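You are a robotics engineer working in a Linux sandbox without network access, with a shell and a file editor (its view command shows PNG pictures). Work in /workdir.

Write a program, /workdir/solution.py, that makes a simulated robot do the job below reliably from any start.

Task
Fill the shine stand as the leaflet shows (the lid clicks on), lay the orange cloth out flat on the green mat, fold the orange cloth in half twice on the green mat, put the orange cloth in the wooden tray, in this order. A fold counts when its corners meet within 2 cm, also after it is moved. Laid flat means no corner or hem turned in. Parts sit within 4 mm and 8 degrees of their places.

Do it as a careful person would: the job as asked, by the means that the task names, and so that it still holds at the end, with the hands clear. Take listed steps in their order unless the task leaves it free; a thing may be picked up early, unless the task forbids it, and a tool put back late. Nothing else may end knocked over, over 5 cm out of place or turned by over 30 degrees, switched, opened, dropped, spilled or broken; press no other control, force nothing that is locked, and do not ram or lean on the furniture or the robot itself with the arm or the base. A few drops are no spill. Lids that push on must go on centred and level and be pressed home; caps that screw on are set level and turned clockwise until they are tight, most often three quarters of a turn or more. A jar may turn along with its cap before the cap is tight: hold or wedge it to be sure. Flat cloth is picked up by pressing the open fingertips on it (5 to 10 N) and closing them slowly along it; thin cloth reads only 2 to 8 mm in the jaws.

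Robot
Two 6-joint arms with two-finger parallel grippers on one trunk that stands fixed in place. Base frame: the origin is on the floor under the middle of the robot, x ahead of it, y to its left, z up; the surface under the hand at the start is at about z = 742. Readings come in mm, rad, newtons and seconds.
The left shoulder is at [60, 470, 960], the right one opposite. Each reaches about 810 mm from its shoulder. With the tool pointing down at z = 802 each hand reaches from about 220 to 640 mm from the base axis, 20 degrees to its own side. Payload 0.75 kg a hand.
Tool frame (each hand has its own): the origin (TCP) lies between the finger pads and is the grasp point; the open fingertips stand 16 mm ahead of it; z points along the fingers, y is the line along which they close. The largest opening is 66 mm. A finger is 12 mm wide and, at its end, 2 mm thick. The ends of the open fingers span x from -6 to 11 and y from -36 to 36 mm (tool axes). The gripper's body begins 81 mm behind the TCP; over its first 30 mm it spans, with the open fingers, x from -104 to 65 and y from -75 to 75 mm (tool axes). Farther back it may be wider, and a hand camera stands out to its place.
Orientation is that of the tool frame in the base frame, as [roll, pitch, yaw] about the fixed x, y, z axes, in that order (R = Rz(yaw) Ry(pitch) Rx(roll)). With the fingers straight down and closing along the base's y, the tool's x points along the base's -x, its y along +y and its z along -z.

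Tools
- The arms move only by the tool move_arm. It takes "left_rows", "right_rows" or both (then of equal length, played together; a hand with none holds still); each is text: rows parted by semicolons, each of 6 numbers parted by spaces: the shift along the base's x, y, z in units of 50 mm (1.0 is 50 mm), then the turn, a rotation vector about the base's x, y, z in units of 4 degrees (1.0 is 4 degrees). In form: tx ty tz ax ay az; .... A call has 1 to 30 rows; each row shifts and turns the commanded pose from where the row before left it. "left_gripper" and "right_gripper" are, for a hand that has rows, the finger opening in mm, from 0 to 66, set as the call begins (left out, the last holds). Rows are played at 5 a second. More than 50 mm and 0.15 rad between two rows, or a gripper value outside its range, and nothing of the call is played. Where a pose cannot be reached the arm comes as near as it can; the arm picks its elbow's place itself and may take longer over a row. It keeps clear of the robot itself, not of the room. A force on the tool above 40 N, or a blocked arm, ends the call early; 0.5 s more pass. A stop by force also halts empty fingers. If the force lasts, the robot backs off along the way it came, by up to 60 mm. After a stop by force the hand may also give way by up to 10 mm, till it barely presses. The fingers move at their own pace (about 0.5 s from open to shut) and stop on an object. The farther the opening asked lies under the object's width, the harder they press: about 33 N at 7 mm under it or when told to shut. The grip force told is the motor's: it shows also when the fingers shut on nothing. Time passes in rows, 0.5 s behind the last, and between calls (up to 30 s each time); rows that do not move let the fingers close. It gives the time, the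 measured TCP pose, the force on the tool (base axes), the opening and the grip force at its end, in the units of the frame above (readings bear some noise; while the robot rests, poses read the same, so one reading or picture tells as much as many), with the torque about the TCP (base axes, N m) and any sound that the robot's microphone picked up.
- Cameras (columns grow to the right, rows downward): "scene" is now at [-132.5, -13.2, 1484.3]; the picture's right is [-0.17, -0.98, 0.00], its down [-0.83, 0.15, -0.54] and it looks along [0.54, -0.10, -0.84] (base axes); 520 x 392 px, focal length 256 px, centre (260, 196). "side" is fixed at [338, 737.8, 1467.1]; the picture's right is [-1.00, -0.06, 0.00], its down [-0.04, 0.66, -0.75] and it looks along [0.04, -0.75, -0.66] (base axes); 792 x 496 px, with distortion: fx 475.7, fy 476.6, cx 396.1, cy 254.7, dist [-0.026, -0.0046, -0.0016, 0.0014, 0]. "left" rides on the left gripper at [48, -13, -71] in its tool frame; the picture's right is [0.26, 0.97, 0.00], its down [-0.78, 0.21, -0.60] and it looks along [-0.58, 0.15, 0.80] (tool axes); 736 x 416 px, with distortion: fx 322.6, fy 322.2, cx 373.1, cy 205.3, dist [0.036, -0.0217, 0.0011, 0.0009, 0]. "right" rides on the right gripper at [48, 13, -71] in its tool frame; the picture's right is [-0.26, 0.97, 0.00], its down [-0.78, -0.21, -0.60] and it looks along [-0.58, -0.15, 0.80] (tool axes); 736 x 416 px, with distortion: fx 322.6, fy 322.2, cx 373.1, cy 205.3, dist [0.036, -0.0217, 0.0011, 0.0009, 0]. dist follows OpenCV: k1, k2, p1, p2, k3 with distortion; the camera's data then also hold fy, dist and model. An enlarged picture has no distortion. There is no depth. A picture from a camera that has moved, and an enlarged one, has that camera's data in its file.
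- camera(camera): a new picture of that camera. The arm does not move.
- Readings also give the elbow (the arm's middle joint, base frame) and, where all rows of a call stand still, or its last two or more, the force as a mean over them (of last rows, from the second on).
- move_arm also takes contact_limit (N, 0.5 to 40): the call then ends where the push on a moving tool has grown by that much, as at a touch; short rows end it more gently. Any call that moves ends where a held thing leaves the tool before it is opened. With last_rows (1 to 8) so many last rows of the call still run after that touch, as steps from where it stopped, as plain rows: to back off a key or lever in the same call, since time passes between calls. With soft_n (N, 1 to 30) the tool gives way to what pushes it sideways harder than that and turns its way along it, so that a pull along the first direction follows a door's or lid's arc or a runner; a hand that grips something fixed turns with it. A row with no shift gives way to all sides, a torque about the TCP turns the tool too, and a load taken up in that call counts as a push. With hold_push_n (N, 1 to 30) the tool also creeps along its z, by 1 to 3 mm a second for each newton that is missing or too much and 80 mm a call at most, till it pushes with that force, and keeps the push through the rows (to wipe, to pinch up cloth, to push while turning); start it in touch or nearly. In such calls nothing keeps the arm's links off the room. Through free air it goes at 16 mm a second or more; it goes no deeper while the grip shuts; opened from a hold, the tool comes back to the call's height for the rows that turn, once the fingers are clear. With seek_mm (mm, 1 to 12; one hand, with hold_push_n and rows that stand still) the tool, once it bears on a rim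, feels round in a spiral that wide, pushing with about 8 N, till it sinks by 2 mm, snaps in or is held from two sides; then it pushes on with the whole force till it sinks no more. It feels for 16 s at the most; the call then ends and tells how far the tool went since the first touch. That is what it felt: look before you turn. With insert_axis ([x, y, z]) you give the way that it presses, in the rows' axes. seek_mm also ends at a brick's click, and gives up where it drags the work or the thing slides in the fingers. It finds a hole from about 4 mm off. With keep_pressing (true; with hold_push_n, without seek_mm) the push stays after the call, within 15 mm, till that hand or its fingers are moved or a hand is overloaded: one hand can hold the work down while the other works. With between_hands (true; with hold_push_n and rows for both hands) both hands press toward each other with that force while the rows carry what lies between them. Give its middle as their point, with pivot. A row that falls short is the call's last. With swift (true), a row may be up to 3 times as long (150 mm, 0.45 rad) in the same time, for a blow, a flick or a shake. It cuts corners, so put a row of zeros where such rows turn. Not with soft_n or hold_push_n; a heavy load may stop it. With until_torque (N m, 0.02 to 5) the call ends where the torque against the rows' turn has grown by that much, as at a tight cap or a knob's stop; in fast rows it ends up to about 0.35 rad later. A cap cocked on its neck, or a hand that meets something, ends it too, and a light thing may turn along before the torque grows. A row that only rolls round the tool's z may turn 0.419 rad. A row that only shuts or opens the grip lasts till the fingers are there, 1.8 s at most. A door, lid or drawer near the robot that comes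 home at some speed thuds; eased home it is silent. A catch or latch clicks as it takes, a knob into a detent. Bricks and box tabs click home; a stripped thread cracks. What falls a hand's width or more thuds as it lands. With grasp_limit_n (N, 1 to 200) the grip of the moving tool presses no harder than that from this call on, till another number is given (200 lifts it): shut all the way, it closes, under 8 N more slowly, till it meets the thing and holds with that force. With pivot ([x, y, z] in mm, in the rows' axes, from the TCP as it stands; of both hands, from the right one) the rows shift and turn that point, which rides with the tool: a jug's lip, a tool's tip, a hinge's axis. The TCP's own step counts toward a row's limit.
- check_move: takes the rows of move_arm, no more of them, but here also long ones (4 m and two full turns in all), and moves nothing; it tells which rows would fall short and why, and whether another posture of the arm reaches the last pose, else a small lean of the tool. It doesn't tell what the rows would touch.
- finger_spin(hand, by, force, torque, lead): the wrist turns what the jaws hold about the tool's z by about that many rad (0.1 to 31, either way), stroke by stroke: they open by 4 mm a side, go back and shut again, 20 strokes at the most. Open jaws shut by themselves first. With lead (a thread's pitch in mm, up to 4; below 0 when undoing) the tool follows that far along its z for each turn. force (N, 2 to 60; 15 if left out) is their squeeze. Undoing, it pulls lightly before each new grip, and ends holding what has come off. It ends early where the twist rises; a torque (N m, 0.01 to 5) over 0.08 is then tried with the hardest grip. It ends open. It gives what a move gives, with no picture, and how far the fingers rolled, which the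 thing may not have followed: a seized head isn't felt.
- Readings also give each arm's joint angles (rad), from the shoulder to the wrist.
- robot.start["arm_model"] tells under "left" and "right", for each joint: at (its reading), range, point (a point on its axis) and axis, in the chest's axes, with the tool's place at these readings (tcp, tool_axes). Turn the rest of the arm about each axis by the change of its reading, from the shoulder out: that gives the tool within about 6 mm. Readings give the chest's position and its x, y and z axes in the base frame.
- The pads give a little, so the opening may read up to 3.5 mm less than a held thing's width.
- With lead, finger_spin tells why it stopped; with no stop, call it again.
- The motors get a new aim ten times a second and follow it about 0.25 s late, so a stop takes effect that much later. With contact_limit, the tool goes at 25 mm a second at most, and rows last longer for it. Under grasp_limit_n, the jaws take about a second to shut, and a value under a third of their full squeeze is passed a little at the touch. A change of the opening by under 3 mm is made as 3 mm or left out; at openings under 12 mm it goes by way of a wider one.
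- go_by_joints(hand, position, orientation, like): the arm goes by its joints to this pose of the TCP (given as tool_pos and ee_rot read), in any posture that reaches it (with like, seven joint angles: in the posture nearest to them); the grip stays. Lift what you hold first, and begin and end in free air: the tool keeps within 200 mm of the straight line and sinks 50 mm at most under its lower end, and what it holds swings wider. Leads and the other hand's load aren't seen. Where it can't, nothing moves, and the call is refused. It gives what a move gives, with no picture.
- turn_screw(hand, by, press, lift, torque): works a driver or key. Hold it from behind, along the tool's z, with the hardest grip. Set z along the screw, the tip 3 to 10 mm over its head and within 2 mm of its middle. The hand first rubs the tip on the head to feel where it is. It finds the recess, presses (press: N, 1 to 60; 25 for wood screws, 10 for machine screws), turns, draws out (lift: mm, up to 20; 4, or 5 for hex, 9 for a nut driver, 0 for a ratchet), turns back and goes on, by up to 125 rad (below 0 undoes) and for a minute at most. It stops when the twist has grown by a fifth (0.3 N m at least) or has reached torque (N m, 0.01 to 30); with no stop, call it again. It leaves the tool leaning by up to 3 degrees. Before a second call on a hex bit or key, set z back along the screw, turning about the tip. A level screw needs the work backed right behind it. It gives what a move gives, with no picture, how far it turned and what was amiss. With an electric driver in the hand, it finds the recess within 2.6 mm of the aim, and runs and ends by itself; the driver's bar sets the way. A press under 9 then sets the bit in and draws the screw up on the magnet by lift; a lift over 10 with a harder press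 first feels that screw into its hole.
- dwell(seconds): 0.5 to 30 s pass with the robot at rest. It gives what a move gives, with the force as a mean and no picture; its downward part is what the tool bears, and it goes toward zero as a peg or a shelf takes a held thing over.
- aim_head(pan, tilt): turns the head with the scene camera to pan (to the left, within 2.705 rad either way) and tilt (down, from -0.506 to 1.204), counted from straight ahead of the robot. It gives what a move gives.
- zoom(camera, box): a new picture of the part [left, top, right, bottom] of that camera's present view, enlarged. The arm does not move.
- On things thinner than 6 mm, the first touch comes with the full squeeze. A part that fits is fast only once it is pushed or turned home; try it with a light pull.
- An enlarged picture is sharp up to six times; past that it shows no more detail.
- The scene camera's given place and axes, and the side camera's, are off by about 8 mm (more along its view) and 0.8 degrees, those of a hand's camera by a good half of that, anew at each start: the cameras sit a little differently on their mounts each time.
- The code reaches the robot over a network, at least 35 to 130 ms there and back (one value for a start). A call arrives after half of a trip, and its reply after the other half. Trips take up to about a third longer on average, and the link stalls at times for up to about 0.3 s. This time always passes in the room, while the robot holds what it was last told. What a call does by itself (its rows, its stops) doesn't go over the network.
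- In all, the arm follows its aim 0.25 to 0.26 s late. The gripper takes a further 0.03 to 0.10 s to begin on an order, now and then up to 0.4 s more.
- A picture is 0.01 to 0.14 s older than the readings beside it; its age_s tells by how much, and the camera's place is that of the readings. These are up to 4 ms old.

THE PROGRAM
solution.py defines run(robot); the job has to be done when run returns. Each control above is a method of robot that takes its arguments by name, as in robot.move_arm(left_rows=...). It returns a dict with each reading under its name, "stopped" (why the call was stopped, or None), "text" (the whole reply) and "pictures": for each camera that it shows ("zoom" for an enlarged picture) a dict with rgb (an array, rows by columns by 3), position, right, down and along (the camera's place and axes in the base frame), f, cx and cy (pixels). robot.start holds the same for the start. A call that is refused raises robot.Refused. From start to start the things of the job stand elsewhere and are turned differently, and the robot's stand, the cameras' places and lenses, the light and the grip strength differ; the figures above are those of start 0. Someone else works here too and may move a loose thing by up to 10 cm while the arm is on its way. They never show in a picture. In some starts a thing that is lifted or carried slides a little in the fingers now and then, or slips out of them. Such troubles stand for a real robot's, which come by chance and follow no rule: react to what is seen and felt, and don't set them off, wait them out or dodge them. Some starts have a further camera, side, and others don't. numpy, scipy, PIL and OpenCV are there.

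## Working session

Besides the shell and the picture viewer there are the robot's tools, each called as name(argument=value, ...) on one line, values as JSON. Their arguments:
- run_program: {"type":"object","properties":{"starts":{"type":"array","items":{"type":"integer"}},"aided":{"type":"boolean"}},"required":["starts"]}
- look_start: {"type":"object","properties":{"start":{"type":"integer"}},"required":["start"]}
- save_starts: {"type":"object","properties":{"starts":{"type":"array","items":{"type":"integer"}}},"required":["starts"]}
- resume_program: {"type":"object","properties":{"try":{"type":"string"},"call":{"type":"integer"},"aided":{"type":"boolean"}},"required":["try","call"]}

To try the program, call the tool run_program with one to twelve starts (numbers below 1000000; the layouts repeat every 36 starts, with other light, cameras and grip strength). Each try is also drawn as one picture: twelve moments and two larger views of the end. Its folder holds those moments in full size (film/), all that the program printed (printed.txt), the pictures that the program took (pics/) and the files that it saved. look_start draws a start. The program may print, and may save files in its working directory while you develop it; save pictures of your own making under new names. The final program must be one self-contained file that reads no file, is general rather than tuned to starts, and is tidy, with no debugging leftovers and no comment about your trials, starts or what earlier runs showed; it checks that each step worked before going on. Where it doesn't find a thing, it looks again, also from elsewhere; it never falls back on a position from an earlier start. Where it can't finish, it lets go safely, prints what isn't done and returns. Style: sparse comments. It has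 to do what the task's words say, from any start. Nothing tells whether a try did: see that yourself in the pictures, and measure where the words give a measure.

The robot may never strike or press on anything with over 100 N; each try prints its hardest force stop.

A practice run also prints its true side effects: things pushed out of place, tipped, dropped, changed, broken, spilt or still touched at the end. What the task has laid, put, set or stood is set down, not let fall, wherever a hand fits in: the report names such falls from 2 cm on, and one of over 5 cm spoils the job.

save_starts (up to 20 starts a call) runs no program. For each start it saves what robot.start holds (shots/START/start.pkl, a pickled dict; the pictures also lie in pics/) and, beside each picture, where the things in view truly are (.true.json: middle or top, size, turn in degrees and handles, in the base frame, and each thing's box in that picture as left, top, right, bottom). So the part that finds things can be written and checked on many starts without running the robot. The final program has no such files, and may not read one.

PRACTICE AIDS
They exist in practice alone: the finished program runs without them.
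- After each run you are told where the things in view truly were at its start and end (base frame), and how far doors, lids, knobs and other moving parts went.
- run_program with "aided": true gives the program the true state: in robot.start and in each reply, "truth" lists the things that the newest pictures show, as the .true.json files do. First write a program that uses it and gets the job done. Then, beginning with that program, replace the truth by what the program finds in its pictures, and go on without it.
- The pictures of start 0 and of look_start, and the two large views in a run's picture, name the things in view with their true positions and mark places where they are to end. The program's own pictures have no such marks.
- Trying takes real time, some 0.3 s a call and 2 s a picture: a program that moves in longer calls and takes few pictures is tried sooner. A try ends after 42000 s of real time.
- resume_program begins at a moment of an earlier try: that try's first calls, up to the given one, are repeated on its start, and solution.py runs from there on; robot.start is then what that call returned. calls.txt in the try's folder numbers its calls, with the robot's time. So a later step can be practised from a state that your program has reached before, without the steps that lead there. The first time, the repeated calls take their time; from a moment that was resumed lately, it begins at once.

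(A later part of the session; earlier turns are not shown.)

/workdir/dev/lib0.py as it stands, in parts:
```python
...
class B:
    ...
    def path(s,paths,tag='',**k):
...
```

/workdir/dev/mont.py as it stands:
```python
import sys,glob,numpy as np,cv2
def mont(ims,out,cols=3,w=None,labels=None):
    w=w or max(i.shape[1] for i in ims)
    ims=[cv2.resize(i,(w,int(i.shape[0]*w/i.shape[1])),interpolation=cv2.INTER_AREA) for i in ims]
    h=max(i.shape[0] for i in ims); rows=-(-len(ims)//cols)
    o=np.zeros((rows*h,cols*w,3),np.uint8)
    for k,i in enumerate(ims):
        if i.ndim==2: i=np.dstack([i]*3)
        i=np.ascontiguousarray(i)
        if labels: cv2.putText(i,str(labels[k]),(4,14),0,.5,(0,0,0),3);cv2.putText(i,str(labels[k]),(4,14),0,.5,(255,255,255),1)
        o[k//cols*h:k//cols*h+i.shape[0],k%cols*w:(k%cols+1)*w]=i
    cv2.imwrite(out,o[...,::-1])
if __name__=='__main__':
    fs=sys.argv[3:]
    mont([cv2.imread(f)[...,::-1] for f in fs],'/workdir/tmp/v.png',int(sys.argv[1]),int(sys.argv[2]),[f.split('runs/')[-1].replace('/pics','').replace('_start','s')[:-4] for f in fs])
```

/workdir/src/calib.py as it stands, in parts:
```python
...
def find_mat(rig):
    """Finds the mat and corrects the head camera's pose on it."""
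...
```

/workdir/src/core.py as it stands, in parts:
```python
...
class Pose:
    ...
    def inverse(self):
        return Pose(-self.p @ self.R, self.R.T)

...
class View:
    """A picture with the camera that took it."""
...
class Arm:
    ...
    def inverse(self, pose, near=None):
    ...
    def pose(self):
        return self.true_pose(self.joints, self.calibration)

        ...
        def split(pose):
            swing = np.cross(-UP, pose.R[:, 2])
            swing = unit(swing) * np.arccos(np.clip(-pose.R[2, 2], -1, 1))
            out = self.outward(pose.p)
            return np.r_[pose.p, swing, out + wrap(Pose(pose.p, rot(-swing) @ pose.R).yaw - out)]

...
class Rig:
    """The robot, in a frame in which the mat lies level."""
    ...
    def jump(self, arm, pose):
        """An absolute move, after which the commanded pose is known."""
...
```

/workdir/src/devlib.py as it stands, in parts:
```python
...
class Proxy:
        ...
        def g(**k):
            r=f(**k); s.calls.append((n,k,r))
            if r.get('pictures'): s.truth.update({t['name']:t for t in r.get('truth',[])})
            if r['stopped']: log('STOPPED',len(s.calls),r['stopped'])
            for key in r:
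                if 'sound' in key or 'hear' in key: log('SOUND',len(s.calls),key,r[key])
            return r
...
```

run_program(starts=[0,1,3,4,5,7,9,10,11,12,13,15], aided=true)

```text
start 0: the program ran to its end; ended at 30 s after 31 calls; force stops 0; side effects: none; picture: runs/017_start0/film.png
truly, at the start (base frame, mm): small wax tin middle [300.0, 303.0, 754.0], turned -103.0 degrees; white lotion bottle middle [324.0, 372.0, 775.0], turned -62.0 degrees; red shine brush middle [318.0, 179.0, 755.0], turned 57.0 degrees; dauber middle [405.0, 330.0, 797.0], turned -90.0 degrees; blue tin lid middle [480.0, 353.0, 745.0], turned -23.0 degrees; orange cloth middle [514.0, -100.0, 753.0], its own corners [[633.0, -42.0, 745.0], [636.0, -200.0, 743.0], [414.0, -211.0, 743.0], [396.0, 55.0, 743.0]], 52% lying open; green mat top [495.0, -100.0, 742.0], turned -90.0 degrees; wooden tray top [465.0, -450.0, 745.0], turned -90.0 degrees; steel shank middle [355.0, 450.0, 762.0], turned 0.0 degrees
truly, at the end (base frame, mm): small wax tin middle [300.0, 303.0, 754.0], turned -103.0 degrees; white lotion bottle middle [324.0, 372.0, 775.0], turned -62.0 degrees; red shine brush middle [318.0, 179.0, 755.0], turned 57.0 degrees; dauber middle [405.0, 330.0, 797.0], turned -90.0 degrees; blue tin lid middle [480.0, 353.0, 745.0], turned -23.0 degrees; orange cloth middle [514.0, -100.0, 753.0], its own corners [[633.0, -42.0, 745.0], [636.0, -200.0, 743.0], [414.0, -211.0, 743.0], [396.0, 55.0, 743.0]], 52% lying open; green mat top [495.0, -100.0, 742.0], turned -90.0 degrees; wooden tray top [465.0, -450.0, 745.0], turned -90.0 degrees; cork filler middle [460.0, 450.0, 762.0], turned 0.0 degrees; steel shank middle [355.0, 450.0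, 762.0], turned 0.0 degrees; dark heel lift middle [460.0, 541.0, 763.0], turned -90.0 degrees; steel toe plate middle [566.0, 538.0, 761.0], turned -90.0 degrees; pale heel lift middle [355.0, 541.0, 763.0], turned -90.0 degrees; pale heel lift middle [460.0, 636.0, 763.0], turned -90.0 degrees; ribbed top piece middle [565.0, 636.0, 763.0], turned -90.0 degrees; dark heel lift middle [355.0, 636.0, 763.0], turned -90.0 degrees

start 1: the program ran to its end; ended at 29 s after 31 calls; force stops 0; side effects: none; picture: runs/017_start1/film.png
truly, at the start (base frame, mm): small wax tin middle [241.0, 160.0, 754.0], turned 138.0 degrees; white lotion bottle middle [260.0, 334.0, 775.0], turned 57.0 degrees; red shine brush middle [347.0, 161.0, 756.0], turned 128.0 degrees; dauber middle [355.0, 330.0, 797.0], turned -90.0 degrees; blue tin lid middle [252.0, 263.0, 745.0], turned 96.0 degrees; orange cloth middle [457.0, -59.0, 753.0], its own corners [[545.0, 43.0, 744.0], [607.0, -102.0, 743.0], [417.0, -199.0, 743.0], [280.0, 29.0, 743.0]], 52% lying open; green mat top [445.0, -100.0, 742.0], turned -90.0 degrees; wooden tray top [415.0, -450.0, 745.0], turned -90.0 degrees; cork filler middle [410.0, 450.0, 762.0], turned 0.0 degrees; steel shank middle [305.0, 450.0, 762.0], turned 0.0 degrees; dark heel lift middle [410.0, 541.0, 763.0], turned -90.0 degrees; steel toe plate middle [516.0, 538.0, 761.0], turned -90.0 degrees; pale heel lift middle [305.0, 541.0, 763.0], turned -90.0 degrees; pale heel lift middle [410.0, 636.0, 763.0], turned -90.0 degrees; ribbed top piece middle [515.0, 636.0, 763.0], turned -90.0 degrees; dark heel lift middle [305.0, 636.0, 763.0], turned -90.0 degrees
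truly, at the end (base frame, mm): small wax tin middle [241.0, 160.0, 754.0], turned 138.0 degrees; white lotion bottle middle [260.0, 334.0, 775.0], turned 57.0 degrees; red shine brush middle [347.0, 161.0, 756.0], turned 128.0 degrees; dauber middle [355.0, 330.0, 797.0], turned -90.0 degrees; blue tin lid middle [252.0, 263.0, 745.0], turned 96.0 degrees; orange cloth middle [457.0, -59.0, 753.0], its own corners [[545.0, 43.0, 744.0], [607.0, -102.0, 743.0], [417.0, -199.0, 743.0], [280.0, 29.0, 743.0]], 52% lying open; green mat top [445.0, -100.0, 742.0], turned -90.0 degrees; wooden tray top [415.0, -450.0, 745.0], turned -90.0 degrees; steel shank middle [305.0, 450.0, 762.0], turned 0.0 degrees; cork filler middle [410.0, 450.0, 762.0], turned 0.0 degrees; pale heel lift middle [305.0, 541.0, 763.0], turned -90.0 degrees; dark heel lift middle [410.0, 541.0, 763.0], turned -90.0 degrees; wooden tray middle [415.0, -450.0, 753.0], turned -90.0 degrees; dark heel lift middle [305.0, 636.0, 763.0], turned -90.0 degrees; steel toe plate middle [516.0, 538.0, 761.0], turned -90.0 degrees; pale heel lift middle [410.0, 636.0, 763.0], turned -90.0 degrees

start 3: the program ran to its end; ended at 31 s after 31 calls; force stops 0; side effects: none; picture: runs/017_start3/film.png
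truly, at the start (base frame, mm): small wax tin middle [305.0, 183.0, 754.0], turned 148.0 degrees; white lotion bottle middle [502.0, 366.0, 775.0], turned 154.0 degrees; red shine brush middle [406.0, 233.0, 755.0], turned -81.0 degrees; dauber middle [405.0, 330.0, 797.0], turned -90.0 degrees; blue tin lid middle [332.0, 305.0, 745.0], turned -2.0 degrees; orange cloth middle [461.0, -102.0, 753.0], its own corners [[550.0, -2.0, 744.0], [613.0, -147.0, 743.0], [410.0, -242.0, 743.0], [287.0, -8.0, 743.0]], 52% lying open; green mat top [495.0, -100.0, 742.0], turned -90.0 degrees; wooden tray top [465.0, -450.0, 745.0], turned -90.0 degrees; steel shank middle [355.0, 450.0, 762.0], turned 0.0 degrees; cork filler middle [460.0, 450.0, 762.0], turned 0.0 degrees; pale heel lift middle [355.0, 541.0, 763.0], turned -90.0 degrees; dark heel lift middle [460.0, 541.0, 763.0], turned -90.0 degrees
truly, at the end (base frame, mm): small wax tin middle [305.0, 183.0, 754.0], turned 148.0 degrees; white lotion bottle middle [502.0, 366.0, 775.0], turned 154.0 degrees; red shine brush middle [406.0, 233.0, 755.0], turned -81.0 degrees; dauber middle [405.0, 330.0, 797.0], turned -90.0 degrees; blue tin lid middle [332.0, 305.0, 745.0], turned -2.0 degrees; orange cloth middle [461.0, -102.0, 753.0], its own corners [[550.0, -2.0, 744.0], [613.0, -147.0, 743.0], [410.0, -242.0, 743.0], [287.0, -8.0, 743.0]], 52% lying open; green mat top [495.0, -100.0, 742.0], turned -90.0 degrees; wooden tray top [465.0, -450.0, 745.0], turned -90.0 degrees; steel shank middle [355.0, 450.0, 762.0], turned 0.0 degrees; cork filler middle [460.0, 450.0, 762.0], turned 0.0 degrees; pale heel lift middle [355.0, 541.0, 763.0], turned -90.0 degrees; dark heel lift middle [460.0, 541.0,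 763.0], turned -90.0 degrees; dark heel lift middle [355.0, 636.0, 763.0], turned -90.0 degrees; pale heel lift middle [460.0, 636.0, 763.0], turned -90.0 degrees; wooden tray middle [465.0, -450.0, 753.0], turned -90.0 degrees; ribbed top piece middle [565.0, 636.0, 763.0], turned -90.0 degrees

start 4: the program ran to its end; ended at 56 s after 43 calls; force stops 0; side effects: none; picture: runs/017_start4/film.png
truly, at the start (base frame, mm): small wax tin middle [480.0, 358.0, 754.0], turned 55.0 degrees; white lotion bottle middle [297.0, 305.0, 775.0], turned -129.0 degrees; red shine brush middle [370.0, 193.0, 755.0], turned 87.0 degrees; dauber middle [405.0, 330.0, 797.0], turned -90.0 degrees; blue tin lid middle [298.0, 380.0, 745.0], turned 7.0 degrees; orange cloth middle [519.0, -73.0, 753.0], its own corners [[587.0, 42.0, 745.0], [676.0, -89.0, 743.0], [500.0, -219.0, 743.0], [331.0, -14.0, 743.0]], 52% lying open; green mat top [495.0, -100.0, 742.0], turned -90.0 degrees; wooden tray top [465.0, -450.0, 745.0], turned -90.0 degrees; cork filler middle [460.0, 450.0, 762.0], turned 0.0 degrees; steel shank middle [355.0, 450.0, 762.0], turned 0.0 degrees; dark heel lift middle [460.0, 541.0, 763.0], turned -90.0 degrees; pale heel lift middle [355.0, 541.0, 763.0], turned -90.0 degrees; steel toe plate middle [566.0, 538.0, 761.0], turned -90.0 degrees
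truly, at the end (base frame, mm): small wax tin middle [480.0, 358.0, 754.0], turned 55.0 degrees; white lotion bottle middle [297.0, 305.0, 775.0], turned -129.0 degrees; red shine brush middle [370.0, 193.0, 755.0], turned 87.0 degrees; dauber middle [405.0, 330.0, 797.0], turned -90.0 degrees; blue tin lid middle [298.0, 380.0, 745.0], turned 7.0 degrees; orange cloth middle [519.0, -73.0, 753.0], its own corners [[587.0, 42.0, 745.0], [676.0, -89.0, 743.0], [500.0, -219.0, 743.0], [331.0, -14.0, 743.0]], 52% lying open; green mat top [495.0, -100.0, 742.0], turned -90.0 degrees; wooden tray top [465.0, -450.0, 745.0], turned -90.0 degrees; cork filler middle [460.0, 450.0, 762.0], turned 0.0 degrees; steel shank middle [355.0, 450.0, 762.0], turned 0.0 degrees; dark heel lift middle [460.0, 541.0, 763.0], turned -90.0 degrees; steel toe plate middle [566.0, 538.0, 761.0], turned -90.0 degrees; wooden tray middle [465.0, -450.0, 753.0], turned -90.0 degrees; pale heel lift middle [355.0, 541.0, 763.0], turned -90.0 degrees; leaflet middle [829.0, 100.0, 873.0], turned -90.0 degrees; ribbed top piece middle [565.0, 636.0, 763.0], turned -90.0 degrees

start 5: the program ran to its end; ended at 59 s after 46 calls; force stops 0; side effects: none; picture: runs/017_start5/film.png
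truly, at the start (base frame, mm): small wax tin middle [346.0, 110.0, 754.0], turned 154.0 degrees; white lotion bottle middle [350.0, 237.0, 775.0], turned -147.0 degrees; red shine brush middle [446.0, 107.0, 756.0], turned 115.0 degrees; dauber middle [455.0, 280.0, 797.0], turned -90.0 degrees; blue tin lid middle [590.0, 302.0, 745.0], turned -35.0 degrees; orange cloth middle [527.0, -128.0, 753.0], its own corners [[588.0, -11.0, 744.0], [685.0, -136.0, 743.0], [512.0, -275.0, 743.0], [336.0, -83.0, 743.0]], 51% lying open; green mat top [545.0, -150.0, 742.0], turned -90.0 degrees; wooden tray top [515.0, -500.0, 745.0], turned -90.0 degrees; steel shank middle [405.0, 400.0, 762.0], turned 0.0 degrees; cork filler middle [510.0, 400.0, 762.0], turned 0.0 degrees; pale heel lift middle [405.0, 491.0, 763.0], turned -90.0 degrees
truly, at the end (base frame, mm): small wax tin middle [346.0, 110.0, 754.0], turned 154.0 degrees; white lotion bottle middle [350.0, 237.0, 775.0], turned -147.0 degrees; red shine brush middle [446.0, 107.0, 756.0], turned 115.0 degrees; dauber middle [455.0, 280.0, 797.0], turned -90.0 degrees; blue tin lid middle [590.0, 302.0, 745.0], turned -35.0 degrees; orange cloth middle [527.0, -128.0, 753.0], its own corners [[588.0, -11.0, 744.0], [685.0, -136.0, 743.0], [512.0, -275.0, 743.0], [336.0, -83.0, 743.0]], 51% lying open; green mat top [545.0, -150.0, 742.0], turned -90.0 degrees; wooden tray top [515.0, -500.0, 745.0], turned -90.0 degrees; cork filler middle [510.0, 400.0, 762.0], turned 0.0 degrees; steel shank middle [405.0, 400.0, 762.0], turned 0.0 degrees; dark heel lift middle [510.0, 491.0, 763.0], turned -90.0 degrees; steel toe plate middle [616.0, 488.0, 761.0], turned -90.0 degrees; pale heel lift middle [405.0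, 491.0, 763.0], turned -90.0 degrees; leaflet middle [880.0, 59.0, 873.0], turned -90.0 degrees; wooden tray middle [515.0, -500.0, 753.0], turned -90.0 degrees; ribbed top piece middle [615.0, 586.0, 763.0], turned -90.0 degrees

start 7: the program ran to its end; ended at 53 s after 49 calls; force stops 0; side effects: none; picture: runs/017_start7/film.png
truly, at the start (base frame, mm): small wax tin middle [250.0, 124.0, 754.0], turned -81.0 degrees; white lotion bottle middle [274.0, 306.0, 775.0], turned 52.0 degrees; red shine brush middle [348.0, 125.0, 755.0], turned 99.0 degrees; dauber middle [355.0, 280.0, 797.0], turned -90.0 degrees; blue tin lid middle [246.0, 223.0, 745.0], turned 100.0 degrees; orange cloth middle [448.0, -109.0, 753.0], its own corners [[516.0, 4.0, 744.0], [603.0, -128.0, 743.0], [424.0, -259.0, 743.0], [261.0, -54.0, 743.0]], 51% lying open; green mat top [445.0, -150.0, 742.0], turned -90.0 degrees; wooden tray top [415.0, -500.0, 745.0], turned -90.0 degrees; cork filler middle [410.0, 400.0, 762.0], turned 0.0 degrees; steel shank middle [305.0, 400.0, 762.0], turned 0.0 degrees; dark heel lift middle [410.0, 491.0, 763.0], turned -90.0 degrees; pale heel lift middle [305.0, 491.0, 763.0], turned -90.0 degrees; steel toe plate middle [516.0, 488.0, 761.0], turned -90.0 degrees; pale heel lift middle [410.0, 586.0, 763.0], turned -90.0 degrees; dark heel lift middle [305.0, 586.0, 763.0], turned -90.0 degrees
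truly, at the end (base frame, mm): small wax tin middle [250.0, 124.0, 754.0], turned -81.0 degrees; white lotion bottle middle [274.0, 306.0, 775.0], turned 52.0 degrees; red shine brush middle [348.0, 125.0, 755.0], turned 99.0 degrees; dauber middle [355.0, 280.0, 797.0], turned -90.0 degrees; blue tin lid middle [246.0, 223.0, 745.0], turned 100.0 degrees; orange cloth middle [448.0, -109.0, 753.0], its own corners [[516.0, 4.0, 744.0], [603.0, -128.0, 743.0], [424.0, -259.0, 743.0], [261.0, -54.0, 743.0]], 51% lying open; green mat top [445.0, -150.0, 742.0], turned -90.0 degrees; wooden tray top [415.0, -500.0, 745.0], turned -90.0 degrees; steel toe plate middle [516.0, 488.0, 761.0], turned -90.0 degrees; ribbed top piece middle [515.0, 586.0, 763.0], turned -90.0 degrees; dark heel lift middle [410.0, 491.0, 763.0], turned -90.0 degrees; cork filler middle [410.0, 400.0, 762.0], turned 0.0 degrees; leaflet middle [713.0, 770.0, 873.0], turned -90.0 degrees; pale heel lift middle [410.0, 586.0, 763.0], turned -90.0 degrees; wooden tray middle [415.0, -500.0, 753.0], turned -90.0 degrees; pale heel lift middle [305.0, 491.0, 763.0], turned -90.0 degrees

start 9: the program ran to its end; ended at 52 s after 40 calls; force stops 0; side effects: none; picture: runs/017_start9/film.png
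truly, at the start (base frame, mm): small wax tin middle [344.0, 170.0, 754.0], turned -172.0 degrees; white lotion bottle middle [506.0, 380.0, 775.0], turned -176.0 degrees; red shine brush middle [409.0, 196.0, 755.0], turned -93.0 degrees; dauber middle [405.0, 330.0, 797.0], turned -90.0 degrees; blue tin lid middle [342.0, 270.0, 745.0], turned 82.0 degrees; orange cloth middle [488.0, -37.0, 753.0], its own corners [[560.0, 77.0, 744.0], [645.0, -59.0, 743.0], [465.0, -181.0, 743.0], [301.0, 25.0, 743.0]], 52% lying open; green mat top [495.0, -100.0, 742.0], turned -90.0 degrees; wooden tray top [465.0, -450.0, 745.0], turned -90.0 degrees; steel shank middle [355.0, 450.0, 762.0], turned 0.0 degrees; wooden tray middle [465.0, -450.0, 753.0], turned -90.0 degrees; cork filler middle [460.0, 450.0, 762.0], turned 0.0 degrees
truly, at the end (base frame, mm): small wax tin middle [344.0, 170.0, 754.0], turned -172.0 degrees; white lotion bottle middle [506.0, 380.0, 775.0], turned -176.0 degrees; red shine brush middle [409.0, 196.0, 755.0], turned -93.0 degrees; dauber middle [405.0, 330.0, 797.0], turned -90.0 degrees; blue tin lid middle [342.0, 270.0, 745.0], turned 82.0 degrees; orange cloth middle [488.0, -37.0, 753.0], its own corners [[560.0, 77.0, 744.0], [645.0, -59.0, 743.0], [465.0, -181.0, 743.0], [301.0, 25.0, 743.0]], 52% lying open; green mat top [495.0, -100.0, 742.0], turned -90.0 degrees; wooden tray top [465.0, -450.0, 745.0], turned -90.0 degrees; cork filler middle [460.0, 450.0, 762.0], turned 0.0 degrees; steel shank middle [355.0, 450.0, 762.0], turned 0.0 degrees; steel toe plate middle [566.0, 538.0, 761.0], turned -90.0 degrees; dark heel lift middle [460.0, 541.0, 763.0], turned -90.0 degrees; wooden tray middle [465.0, -450.0, 753.0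], turned -90.0 degrees; leaflet middle [829.0, 100.0, 873.0], turned -90.0 degrees; pale heel lift middle [355.0, 541.0, 763.0], turned -90.0 degrees; ribbed top piece middle [565.0, 636.0, 763.0], turned -90.0 degrees

start 10: the program ran to its end; ended at 55 s after 40 calls; force stops 0; side effects: none; picture: runs/017_start10/film.png
truly, at the start (base frame, mm): small wax tin middle [313.0, 166.0, 754.0], turned 143.0 degrees; white lotion bottle middle [367.0, 384.0, 775.0], turned 167.0 degrees; red shine brush middle [405.0, 229.0, 755.0], turned -80.0 degrees; dauber middle [405.0, 330.0, 797.0], turned -90.0 degrees; blue tin lid middle [320.0, 289.0, 745.0], turned -137.0 degrees; orange cloth middle [512.0, -76.0, 753.0], its own corners [[587.0, 34.0, 743.0], [668.0, -104.0, 743.0], [482.0, -224.0, 743.0], [328.0, -9.0, 745.0]], 52% lying open; green mat top [495.0, -100.0, 742.0], turned -90.0 degrees; wooden tray top [465.0, -450.0, 745.0], turned -90.0 degrees; steel shank middle [355.0, 450.0, 762.0], turned 0.0 degrees; cork filler middle [460.0, 450.0, 762.0], turned 0.0 degrees
truly, at the end (base frame, mm): small wax tin middle [313.0, 166.0, 754.0], turned 143.0 degrees; white lotion bottle middle [367.0, 384.0, 775.0], turned 167.0 degrees; red shine brush middle [405.0, 229.0, 755.0], turned -80.0 degrees; dauber middle [405.0, 330.0, 797.0], turned -90.0 degrees; blue tin lid middle [320.0, 289.0, 745.0], turned -137.0 degrees; orange cloth middle [512.0, -76.0, 753.0], its own corners [[587.0, 34.0, 743.0], [668.0, -104.0, 743.0], [482.0, -224.0, 743.0], [328.0, -9.0, 745.0]], 52% lying open; green mat top [495.0, -100.0, 742.0], turned -90.0 degrees; wooden tray top [465.0, -450.0, 745.0], turned -90.0 degrees; cork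 filler middle [460.0, 450.0, 762.0], turned 0.0 degrees; steel shank middle [355.0, 450.0, 762.0], turned 0.0 degrees; dark heel lift middle [460.0, 541.0, 763.0], turned -90.0 degrees; steel toe plate middle [566.0, 538.0, 761.0], turned -90.0 degrees; wooden tray middle [465.0, -450.0, 753.0], turned -90.0 degrees; pale heel lift middle [355.0, 541.0, 763.0], turned -90.0 degrees; leaflet middle [830.0, 115.0, 873.0], turned -91.0 degrees; ribbed top piece middle [565.0, 636.0, 763.0], turned -90.0 degrees

start 11: the program ran to its end; ended at 50 s after 40 calls; force stops 0; side effects: none; picture: runs/017_start11/film.png
truly, at the start (base frame, mm): small wax tin middle [325.0, 147.0, 754.0], turned -152.0 degrees; white lotion bottle middle [306.0, 364.0, 775.0], turned -131.0 degrees; red shine brush middle [414.0, 207.0, 755.0], turned -83.0 degrees; dauber middle [405.0, 330.0, 797.0], turned -90.0 degrees; blue tin lid middle [334.0, 255.0, 745.0], turned 135.0 degrees; orange cloth middle [540.0, -94.0, 752.0], its own corners [[645.0, -12.0, 744.0], [682.0, -166.0, 743.0], [461.0, -225.0, 743.0], [384.0, 28.0, 743.0]], 53% lying open; green mat top [495.0, -100.0, 742.0], turned -90.0 degrees; wooden tray top [465.0, -450.0, 745.0], turned -90.0 degrees; steel shank middle [355.0, 450.0, 762.0], turned 0.0 degrees; cork filler middle [460.0, 450.0, 762.0], turned 0.0 degrees; pale heel lift middle [355.0, 541.0, 763.0], turned -90.0 degrees; dark heel lift middle [460.0, 541.0, 763.0], turned -90.0 degrees
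truly, at the end (base frame, mm): small wax tin middle [325.0, 147.0, 754.0], turned -152.0 degrees; white lotion bottle middle [306.0, 364.0, 775.0], turned -131.0 degrees; red shine brush middle [414.0, 207.0, 755.0], turned -83.0 degrees; dauber middle [405.0, 330.0, 797.0], turned -90.0 degrees; blue tin lid middle [334.0, 255.0, 745.0], turned 135.0 degrees; orange cloth middle [540.0, -94.0, 752.0], its own corners [[645.0, -12.0, 744.0], [682.0, -166.0, 743.0], [461.0, -225.0, 743.0], [384.0, 28.0, 743.0]], 53% lying open; green mat top [495.0, -100.0, 742.0], turned -90.0 degrees; wooden tray top [465.0, -450.0, 745.0], turned -90.0 degrees; cork filler middle [460.0, 450.0, 762.0], turned 0.0 degrees; steel shank middle [355.0, 450.0, 762.0], turned 0.0 degrees; dark heel lift middle [460.0, 541.0, 763.0], turned -90.0 degrees; steel toe plate middle [566.0, 538.0, 761.0], turned -90.0 degrees; pale heel lift middle [355.0, 541.0, 763.0], turned -90.0 degrees; wooden tray middle [465.0, -450.0, 753.0], turned -90.0 degrees; leaflet middle [829.0, 100.0, 873.0], turned -90.0 degrees; ribbed top piece middle [565.0, 636.0, 763.0], turned -90.0 degrees

start 12: the program ran to its end; ended at 56 s after 49 calls; force stops 0; side effects: none; picture: runs/017_start12/film.png
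truly, at the start (base frame, mm): small wax tin middle [349.0, 92.0, 754.0], turned -71.0 degrees; white lotion bottle middle [372.0, 274.0, 775.0], turned 178.0 degrees; red shine brush middle [445.0, 120.0, 755.0], turned -109.0 degrees; dauber middle [455.0, 230.0, 797.0], turned -90.0 degrees; blue tin lid middle [451.0, 293.0, 745.0], turned 69.0 degrees; orange cloth middle [505.0, -187.0, 753.0], its own corners [[593.0, -87.0, 744.0], [657.0, -232.0, 743.0], [455.0, -328.0, 743.0], [330.0, -96.0, 743.0]], 52% lying open; green mat top [545.0, -200.0, 742.0], turned -90.0 degrees; wooden tray top [515.0, -550.0, 745.0], turned -90.0 degrees; wooden tray middle [515.0, -550.0, 753.0], turned -90.0 degrees; steel shank middle [405.0, 350.0, 762.0], turned 0.0 degrees
truly, at the end (base frame, mm): small wax tin middle [349.0, 92.0, 754.0], turned -71.0 degrees; white lotion bottle middle [372.0, 274.0, 775.0], turned 178.0 degrees; red shine brush middle [445.0, 120.0, 755.0], turned -109.0 degrees; dauber middle [455.0, 230.0, 797.0], turned -90.0 degrees; blue tin lid middle [451.0, 293.0, 745.0], turned 69.0 degrees; orange cloth middle [505.0, -187.0, 753.0], its own corners [[593.0, -87.0, 744.0], [657.0, -232.0, 743.0], [455.0, -328.0, 743.0], [330.0, -96.0, 743.0]], 52% lying open; green mat top [545.0, -200.0, 742.0], turned -90.0 degrees; wooden tray top [515.0, -550.0, 745.0], turned -90.0 degrees; cork filler middle [510.0, 350.0, 762.0], turned 0.0 degrees; steel toe plate middle [616.0, 438.0, 761.0], turned -90.0 degrees; dark heel lift middle [510.0, 441.0, 763.0], turned -90.0 degrees; steel shank middle [405.0, 350.0, 762.0], turned 0.0 degrees; ribbed top piece middle [615.0, 536.0, 763.0], turned -90.0 degrees; pale heel lift middle [405.0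, 441.0, 763.0], turned -90.0 degrees; leaflet middle [879.0, 0.0, 873.0], turned -90.0 degrees; pale heel lift middle [510.0, 536.0, 763.0], turned -90.0 degrees

start 13: the program ran to its end; ended at 56 s after 43 calls; force stops 0; side effects: none; picture: runs/017_start13/film.png
truly, at the start (base frame, mm): small wax tin middle [331.0, 129.0, 754.0], turned -23.0 degrees; white lotion bottle middle [351.0, 288.0, 775.0], turned -96.0 degrees; red shine brush middle [439.0, 118.0, 755.0], turned 20.0 degrees; dauber middle [455.0, 280.0, 797.0], turned -90.0 degrees; blue tin lid middle [340.0, 217.0, 745.0], turned -145.0 degrees; orange cloth middle [578.0, -201.0, 753.0], its own corners [[678.0, -114.0, 744.0], [723.0, -265.0, 743.0], [512.0, -332.0, 743.0], [418.0, -89.0, 743.0]], 52% lying open; green mat top [545.0, -150.0, 742.0], turned -90.0 degrees; wooden tray top [515.0, -500.0, 745.0], turned -90.0 degrees; steel shank middle [405.0, 400.0, 762.0], turned 0.0 degrees; cork filler middle [510.0, 400.0, 762.0], turned 0.0 degrees; pale heel lift middle [405.0, 491.0, 763.0], turned -90.0 degrees
truly, at the end (base frame, mm): small wax tin middle [331.0, 129.0, 754.0], turned -23.0 degrees; white lotion bottle middle [351.0, 288.0, 775.0], turned -96.0 degrees; red shine brush middle [439.0, 118.0, 755.0], turned 20.0 degrees; dauber middle [455.0, 280.0, 797.0], turned -90.0 degrees; blue tin lid middle [340.0, 217.0, 745.0], turned -145.0 degrees; orange cloth middle [578.0, -201.0, 753.0], its own corners [[678.0, -114.0, 744.0], [723.0, -265.0, 743.0], [512.0, -332.0, 743.0], [418.0, -89.0, 743.0]], 52% lying open; green mat top [545.0, -150.0, 742.0], turned -90.0 degrees; wooden tray top [515.0, -500.0, 745.0], turned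 -90.0 degrees; cork filler middle [510.0, 400.0, 762.0], turned 0.0 degrees; steel shank middle [405.0, 400.0, 762.0], turned 0.0 degrees; dark heel lift middle [510.0, 491.0, 763.0], turned -90.0 degrees; steel toe plate middle [616.0, 488.0, 761.0], turned -90.0 degrees; pale heel lift middle [405.0, 491.0, 763.0], turned -90.0 degrees; leaflet middle [879.0, 50.0, 873.0], turned -90.0 degrees; wooden tray middle [515.0, -500.0, 753.0], turned -90.0 degrees; ribbed top piece middle [615.0, 586.0, 763.0], turned -90.0 degrees

start 15: the program crashed; ended at 39 s after 36 calls; force stops 0; side effects: none; picture: runs/017_start15/film.png
truly, at the start (base frame, mm): small wax tin middle [305.0, 127.0, 754.0], turned -74.0 degrees; white lotion bottle middle [270.0, 372.0, 775.0], turned -58.0 degrees; red shine brush middle [381.0, 187.0, 755.0], turned 92.0 degrees; dauber middle [405.0, 280.0, 797.0], turned -90.0 degrees; blue tin lid middle [257.0, 281.0, 745.0], turned 35.0 degrees; orange cloth middle [462.0, -176.0, 753.0], its own corners [[552.0, -78.0, 743.0], [613.0, -224.0, 743.0], [409.0, -318.0, 743.0], [289.0, -78.0, 743.0]], 53% lying open; green mat top [495.0, -150.0, 742.0], turned -90.0 degrees; wooden tray top [465.0, -500.0, 745.0], turned -90.0 degrees; steel shank middle [355.0, 400.0, 762.0], turned 0.0 degrees; cork filler middle [460.0, 400.0, 762.0], turned 0.0 degrees; pale heel lift middle [355.0, 491.0, 763.0], turned -90.0 degrees; dark heel lift middle [460.0, 491.0, 763.0], turned -90.0 degrees; steel toe plate middle [566.0, 488.0, 761.0], turned -90.0 degrees
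truly, at the end (base frame, mm): small wax tin middle [305.0, 127.0, 754.0], turned -74.0 degrees; white lotion bottle middle [270.0, 372.0, 775.0], turned -58.0 degrees; red shine brush middle [381.0, 187.0, 755.0], turned 92.0 degrees; dauber middle [405.0, 280.0, 797.0], turned -90.0 degrees; blue tin lid middle [257.0, 281.0, 745.0], turned 35.0 degrees; orange cloth middle [462.0, -176.0, 753.0], its own corners [[552.0, -78.0, 743.0], [613.0, -224.0, 743.0], [409.0, -318.0, 743.0], [289.0, -78.0, 743.0]], 53% lying open; green mat top [495.0, -150.0, 742.0], turned -90.0 degrees; wooden tray middle [465.0, -500.0, 753.0], turned -90.0 degrees; cork filler middle [460.0, 400.0, 762.0], turned 0.0 degrees; leaflet middle [828.0, 28.0, 873.0], turned -89.0 degrees; steel shank middle [355.0, 400.0, 762.0], turned 0.0 degrees
Traceback (most recent call last):
  File "solution.py", line 4, in run
    rig,mat=begin(robot); L,R=rig.arms; D={}
            ~~~~~^^^^^^^
  File "/workdir/src/devlib.py", line 53, in begin
    calibrate_hands(rig,mat); rig.park(); save_state(rig,'cal',mat=mat,true_mat=tm)
    ~~~~~~~~~~~~~~~^^^^^^^^^
  File "/workdir/src/calib.py", line 172, in calibrate_hands
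    raise Trouble("the %s hand could not be calibrated" % arm.side)
core.Trouble: the right hand could not be calibrated
```

```bash
cd /workdir && for d in runs/017_start*; do s=${d##*start}; [ -f $d/cal.pkl ] && cp $d/cal.pkl cache/$s.pkl; echo == $s; grep -v state $d/log.txt | head -2|grep -v '^ *\[' ; done; tail -6 runs/017_start0/log.txt; python3 dev/mont.py 3 490 runs/017_start15/pics/*right.png runs/017_start15/pics/*zoom.png
```

```text
== 0
== 1
== 10
left 7 [0.1 0.2 0.2 0.2 0.2 0.1 0.2] [ 0.4  0.  -0.  -0.1  0.4 -0.2 -1.2 -1.  -0.6  0.1  0.6  0.3 -0.2 -0.  -0.4] 64 0.27
right 6 [0.3 0.1 0.1 0.1 0.2 0.2] [ 0.   0.5 -0.9 -0.6  0.3 -0.7 -1.4 -0.6  0.7  1.1  0.6  0.  -1.   0.1 -0.6] 62 0.23
== 11
left 6 [0.1 0.2 0.1 0.2 0.1 0.2] [-0.2 -0.2  0.5 -0.2 -0.1 -0.1  0.3 -0.3 -0.1  0.2 -0.7  0.9  0.5  1.   0.1] 64 0.41
right 6 [0.2 0.2 0.1 0.1 0.1 0.2] [-0.2 -0.1  0.5  0.7  0.3 -0.3 -0.4 -0.1  1.1 -0.1  0.2  0.3  1.2  1.   0.5] 62 0.31
== 12
left 9 [0.2 0.2 0.4 0.2 0.2 0.2 0.5 0.7 0.4] [ 0.6 -0.2  0.8 -0.4 -0.3 -0.1  0.1  0.3 -0.4  0.  -1.4  0.5  0.5 -0.6  0.2] 65 0.31
right 4 [0.3 0.9 0.9 0.8] [  1.3  55.2 -48.2   2.   -1.6   0.8  -1.9  -2.4  -7.1  -1.3   6.6  -5.8  -5.2  -4.9  50.9] 9 1.32
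== 13
left 7 [0.2 0.3 0.1 0.1 0.1 0.1 0.2] [ 0.1 -0.1  0.6 -0.2 -0.6 -0.4 -0.6 -1.   0.   0.2 -0.3 -0.7  0.1  0.6  0.2] 66 0.46
right 6 [0.4 0.3 0.4 0.3 0.3 0.2] [ 1.1  0.2  1.5 -1.9  0.1 -0.1  1.1  1.  -1.6  0.1 -0.8 -0.3  0.7  1.   1.1] 66 0.54
== 15
left 5 [0.1 0.2 0.3 0.2 0.3] [ 0.8  1.7 -1.6 -0.3  0.7 -0.  -0.9  1.2 -0.9 -0.1  0.4  0.8  0.1  1.4  1.5] 66 0.27
== 3
== 4
left 6 [0.2 0.2 0.1 0.1 0.1 0.2] [ 0.6  0.4 -0.9 -0.4 -0.2  0.  -0.1 -0.  -1.3  0.1  0.4  1.  -0.8 -0.6 -0.1] 67 0.32
right 7 [0.1 0.1 0.1 0.2 0.1 0.2 0.1] [ 0.4  0.3 -0.4 -1.   0.5  0.2  0.5  0.3 -0.6  0.  -0.1 -0.9 -0.9 -0.5 -0. ] 64 0.33
== 5
left 8 [0.2 0.1 0.2 0.4 0.1 0.2 0.2 0.4] [-1.2 -0.2 -0.7  1.5  0.5  0.7 -0.6 -0.2  0.1  1.3  0.7  0.8  0.9 -1.  -0.1] 65 0.4
right 6 [0.2 0.2 0.2 0.2 0.1 0.2] [ 0.6  0.4 -0.7 -0.6  0.2 -0.2  0.5 -0.6 -1.3  0.4  0.2 -0.7  1.1 -1.1 -0.3] 66 0.2
== 7
left 9 [0.6 0.8 0.2 0.4 0.6 0.7 0.6 1.5 0.8] [-0.1 -3.7 -3.5  0.6  1.6  0.5 -1.5  0.   3.7  2.   1.3 -0.7  0.8  0.6 -9.1] 38 0.87
right 5 [0.6 0.4 0.2 0.6 0.7] [-0.2  0.8 -0.8  0.9  0.5  0.1 -0.4  0.  -0.2  0.8 -0.1 -0.6  1.1 -0.2  0.4] 65 0.5
== 9
left 7 [0.3 0.1 0.2 0.2 0.1 0.2 0.2] [-1.4 -0.4  0.5  0.8 -0.5  0.6 -0.2  0.2  1.1  0.4 -0.4  1.4 -2.5 -0.1  0.3] 63 0.33
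right 6 [0.1 0.1 0.1 0.1 0.1 0.2] [ 1.2  0.1 -0.3 -0.6 -0.5  0.5 -0.6 -0.2 -1.6 -0.4  0.7  0.1 -1.2 -0.1 -0.4] 66 0.29
[[-175.  175.]
 [-104.   70.]
 [   2.  178.]
 [-175.  175.]
 [-105.  126.]
 [-175.  175.]]
```

View /workdir/tmp/v.png

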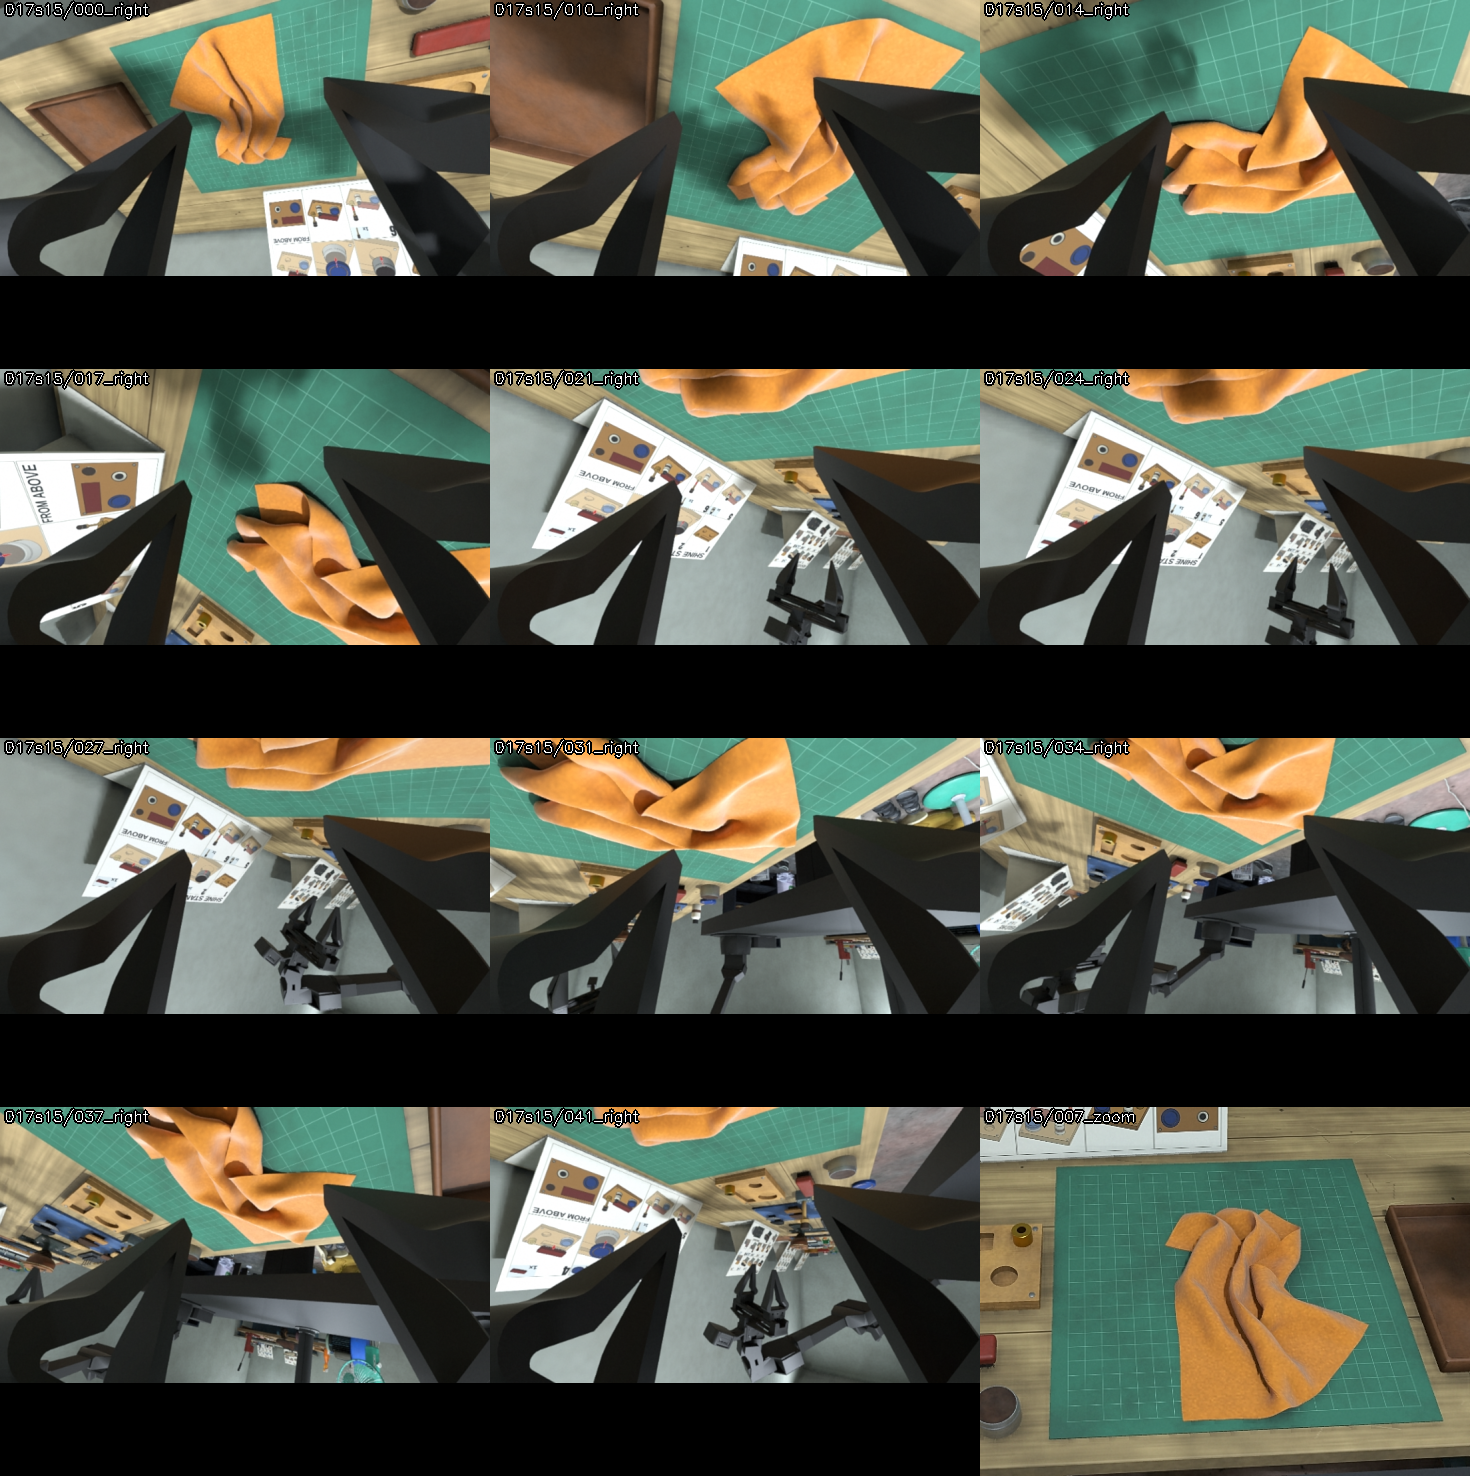

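```bash
cd /workdir && cat runs/017_start15/log.txt | cut -c1-200; cut -c1-150 runs/017_start15/calls.txt | sed -n 14,26p; grep -c . runs/017_start15/calls.txt; grep STOP runs/017_*/log.txt; python3 - <<'E'
import json
for n in (14,17,21,24,27,31):
    j=json.load(open('/workdir/runs/017_start15/pics/%03d_right.json'%n)); print(n,j['position'],j['along'])
E
```

```text
left 5 [0.1 0.2 0.3 0.2 0.3] [ 0.8  1.7 -1.6 -0.3  0.7 -0.  -0.9  1.2 -0.9 -0.1  0.4  0.8  0.1  1.4  1.5] 66 0.27
14 17.0 s camera
15 17.5 s camera
16 21.0 s move_arm
17 21.1 s camera
18 21.5 s camera
19 22.7 s move_arm
20 22.7 s camera
21 23.2 s camera
22 25.2 s move_arm
23 25.2 s camera
24 25.9 s camera
25 29.4 s move_arm
26 29.4 s camera
36
14 [463.6, -367.6, 939.5] [0.1585, 0.6066, -0.7791]
17 [584.6, -373.0, 942.4] [0.0903, 0.6779, -0.7295]
21 [357.8, -275.9, 903.8] [0.6686, 0.7311, -0.1357]
24 [350.6, -268.2, 905.7] [0.6843, 0.7111, -0.1616]
27 [358.1, -354.1, 893.0] [0.6348, 0.7726, -0.0073]
31 [480.2, -406.1, 901.7] [-0.3787, 0.8731, -0.3068]
```

```bash
cd /workdir && cp solution.py dev/survey017.py && cat > solution.py <<'E'
def run(robot):
    print(robot.start['text']); print({k:v for k,v in robot.start.items() if k not in('text','pictures','arm_model','truth') and 'left' not in k and 'right' not in k})
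E
```

```text
(no output)
```

resume_program(try="017_start15", call=19)

```text
start 15: the program ran to its end; ended at 23 s after 0 calls; force stops 0; side effects: none; picture: runs/018_start15/film.png
truly, at the start (base frame, mm): small wax tin middle [305.0, 127.0, 754.0], turned -74.0 degrees; white lotion bottle middle [270.0, 372.0, 775.0], turned -58.0 degrees; red shine brush middle [381.0, 187.0, 755.0], turned 92.0 degrees; dauber middle [405.0, 280.0, 797.0], turned -90.0 degrees; blue tin lid middle [257.0, 281.0, 745.0], turned 35.0 degrees; orange cloth middle [462.0, -176.0, 753.0], its own corners [[552.0, -78.0, 743.0], [613.0, -224.0, 743.0], [409.0, -318.0, 743.0], [289.0, -78.0, 743.0]], 53% lying open; green mat top [495.0, -150.0, 742.0], turned -90.0 degrees; wooden tray top [465.0, -500.0, 745.0], turned -90.0 degrees; steel shank middle [355.0, 400.0, 762.0], turned 0.0 degrees; cork filler middle [460.0, 400.0, 762.0], turned 0.0 degrees; pale heel lift middle [355.0, 491.0, 763.0], turned -90.0 degrees; dark heel lift middle [460.0, 491.0, 763.0], turned -90.0 degrees; steel toe plate middle [566.0, 488.0, 761.0], turned -90.0 degrees
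truly, at the end (base frame, mm): small wax tin middle [305.0, 127.0, 754.0], turned -74.0 degrees; white lotion bottle middle [270.0, 372.0, 775.0], turned -58.0 degrees; red shine brush middle [381.0, 187.0, 755.0], turned 92.0 degrees; dauber middle [405.0, 280.0, 797.0], turned -90.0 degrees; blue tin lid middle [257.0, 281.0, 745.0], turned 35.0 degrees; orange cloth middle [462.0, -176.0, 753.0], its own corners [[552.0, -78.0, 743.0], [613.0, -224.0, 743.0], [409.0, -318.0, 743.0], [289.0, -78.0, 743.0]], 53% lying open; green mat top [495.0, -150.0, 742.0], turned -90.0 degrees; wooden tray top [465.0, -500.0, 745.0], turned -90.0 degrees; cork filler middle [460.0, 400.0, 762.0], turned 0.0 degrees; steel shank middle [355.0, 400.0, 762.0], turned 0.0 degrees; wooden tray middle [465.0, -500.0, 753.0], turned -90.0 degrees; dark heel lift middle [460.0, 491.0, 763.0], turned -90.0 degrees; steel toe plate middle [566.0, 488.0, 761.0], turned -90.0 degrees; leaflet middle [828.0, 28.0, 873.0], turned -89.0 degrees; pale heel lift middle [355.0, 491.0, 763.0], turned -90.0 degrees; pale heel lift middle [460.0, 586.0, 763.0], turned -90.0 degrees
t: 22.7
left_tool_pos: [497.7, 179.1, 929.6]
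left_ee_rot: [3.115, 0.049, 1.63]
left_force: [7.9, -5.7, 0.4]
left_wrist_torque: [0.11, 0.01, -0.06]
left_opening: 65.9
left_grasp_force: 0.1
left_joint angles: [0.578, 0.602, 0.0, 1.117, 0.023, 1.372, -0.939]
left_elbow: [242.9, 350.0, 1172.9]
right_tool_pos: [410.1, -206.0, 889.4]
right_ee_rot: [-2.735, 0.686, -1.862]
right_force: [0.9, -1.8, -1.9]
right_wrist_torque: [0.0, -0.01, 0.03]
right_opening: 65.9
right_grasp_force: 0.1
right_joint angles: [0.628, 0.115, 0.0, 2.276, 2.217, 0.047, -2.707]
right_elbow: [135.9, -415.1, 1251.0]
right hand out of reach, approached as far as the arm can: row 1 (row 1: the arm can't take that pose from this posture; short by 5.0 mm and 0.035 rad)
left joints allow a turn about the tool's z of: [2.094, -3.84]
right joints allow a turn about the tool's z of: [5.934, -0.873]
chest position: [0.1, -0.0, 960.1]
chest axes: [[1.0, 0.0, 0.0], [0.0, 1.0, 0.0], [0.0, 0.0, 1.0]]
head pan, tilt: [-0.061, 0.878]
{'stopped': None, 't': 22.7, 'chest position': [0.1, -0.0, 960.1], 'chest axes': [[1.0, 0.0, 0.0], [0.0, 1.0, 0.0], [0.0, 0.0, 1.0]], 'head pan, tilt': [-0.061, 0.878]}
```

```bash
cd /workdir
cat > dev/offcal.py <<'E'
import sys,json,glob,os,pickle,time; sys.path.insert(0,'/workdir/src')
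import numpy as np
from PIL import Image
os.chdir('/workdir/tmp')
from core import *
import calib
np.set_printoptions(precision=2,suppress=True,linewidth=190)
def pic(path):
    j=json.load(open(path[:-4]+'.json')); j['rgb']=np.array(Image.open(path).convert('RGB')); return j
class Fake:
    def __init__(s,d):
        n=int(d.split('start')[-1]); s.d=d; s.start=pickle.load(open('/workdir/shots/%d/start.pkl'%n,'rb'))
    def aim_head(s,**k): return s.start
    dwell=aim_head
    def camera(s,camera): return {'pictures':{camera:pic(sorted(glob.glob(s.d+'/pics/*scene.png'))[1])}}
    def zoom(s,**k): return {'pictures':{'zoom':pic(sorted(glob.glob(s.d+'/pics/*zoom.png'))[0])}}
def load(d):
    rig=Rig(Fake(d)); mat=calib.find_mat(rig); out={}
    n=len(glob.glob(d+'/pics/*right.png'))-1
    for arm in rig.arms:
        vs=[View(pic(p)) for p in sorted(glob.glob(d+'/pics/*%s.png'%arm.side))[1:1+n]]
        out[arm]=[(arm.inverse(v.pose@arm.mount_as_read.inverse()),v) for v in vs]
    return rig,mat,out
DIRS=[os.path.dirname(p) for p in sorted(glob.glob('/workdir/runs/0*/cal.pkl')) if int(p.split('/')[3][:3])in(8,10,12,17)]+['/workdir/runs/017_start15']
if __name__=='__main__': print(DIRS); print(pic('/workdir/runs/017_start15/pics/014_right.png').keys())
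E
python3 dev/offcal.py; ls runs/*/cal.pkl; python3 dev/mont.py 5 300 $(ls runs/017_start7/pics/*left.png | sed -n 2,11p) $(ls runs/017_start12/pics/*right.png | sed -n 2,11p)
```

```text
['/workdir/runs/008_start0', '/workdir/runs/008_start1', '/workdir/runs/008_start14', '/workdir/runs/008_start2', '/workdir/runs/008_start3', '/workdir/runs/008_start6', '/workdir/runs/017_start10', '/workdir/runs/017_start11', '/workdir/runs/017_start12', '/workdir/runs/017_start13', '/workdir/runs/017_start4', '/workdir/runs/017_start5', '/workdir/runs/017_start7', '/workdir/runs/017_start9', '/workdir/runs/017_start15']
dict_keys(['position', 'right', 'down', 'along', 'f', 'cx', 'cy', 'fy', 'dist', 'model', 'age_s', 'rgb'])
runs/005_start0/cal.pkl
runs/005_start13/cal.pkl
runs/006_start0/cal.pkl
runs/006_start8/cal.pkl
runs/008_start0/cal.pkl
runs/008_start1/cal.pkl
runs/008_start14/cal.pkl
runs/008_start2/cal.pkl
runs/008_start3/cal.pkl
runs/008_start6/cal.pkl
runs/017_start10/cal.pkl
runs/017_start11/cal.pkl
runs/017_start12/cal.pkl
runs/017_start13/cal.pkl
runs/017_start4/cal.pkl
runs/017_start5/cal.pkl
runs/017_start7/cal.pkl
runs/017_start9/cal.pkl
```

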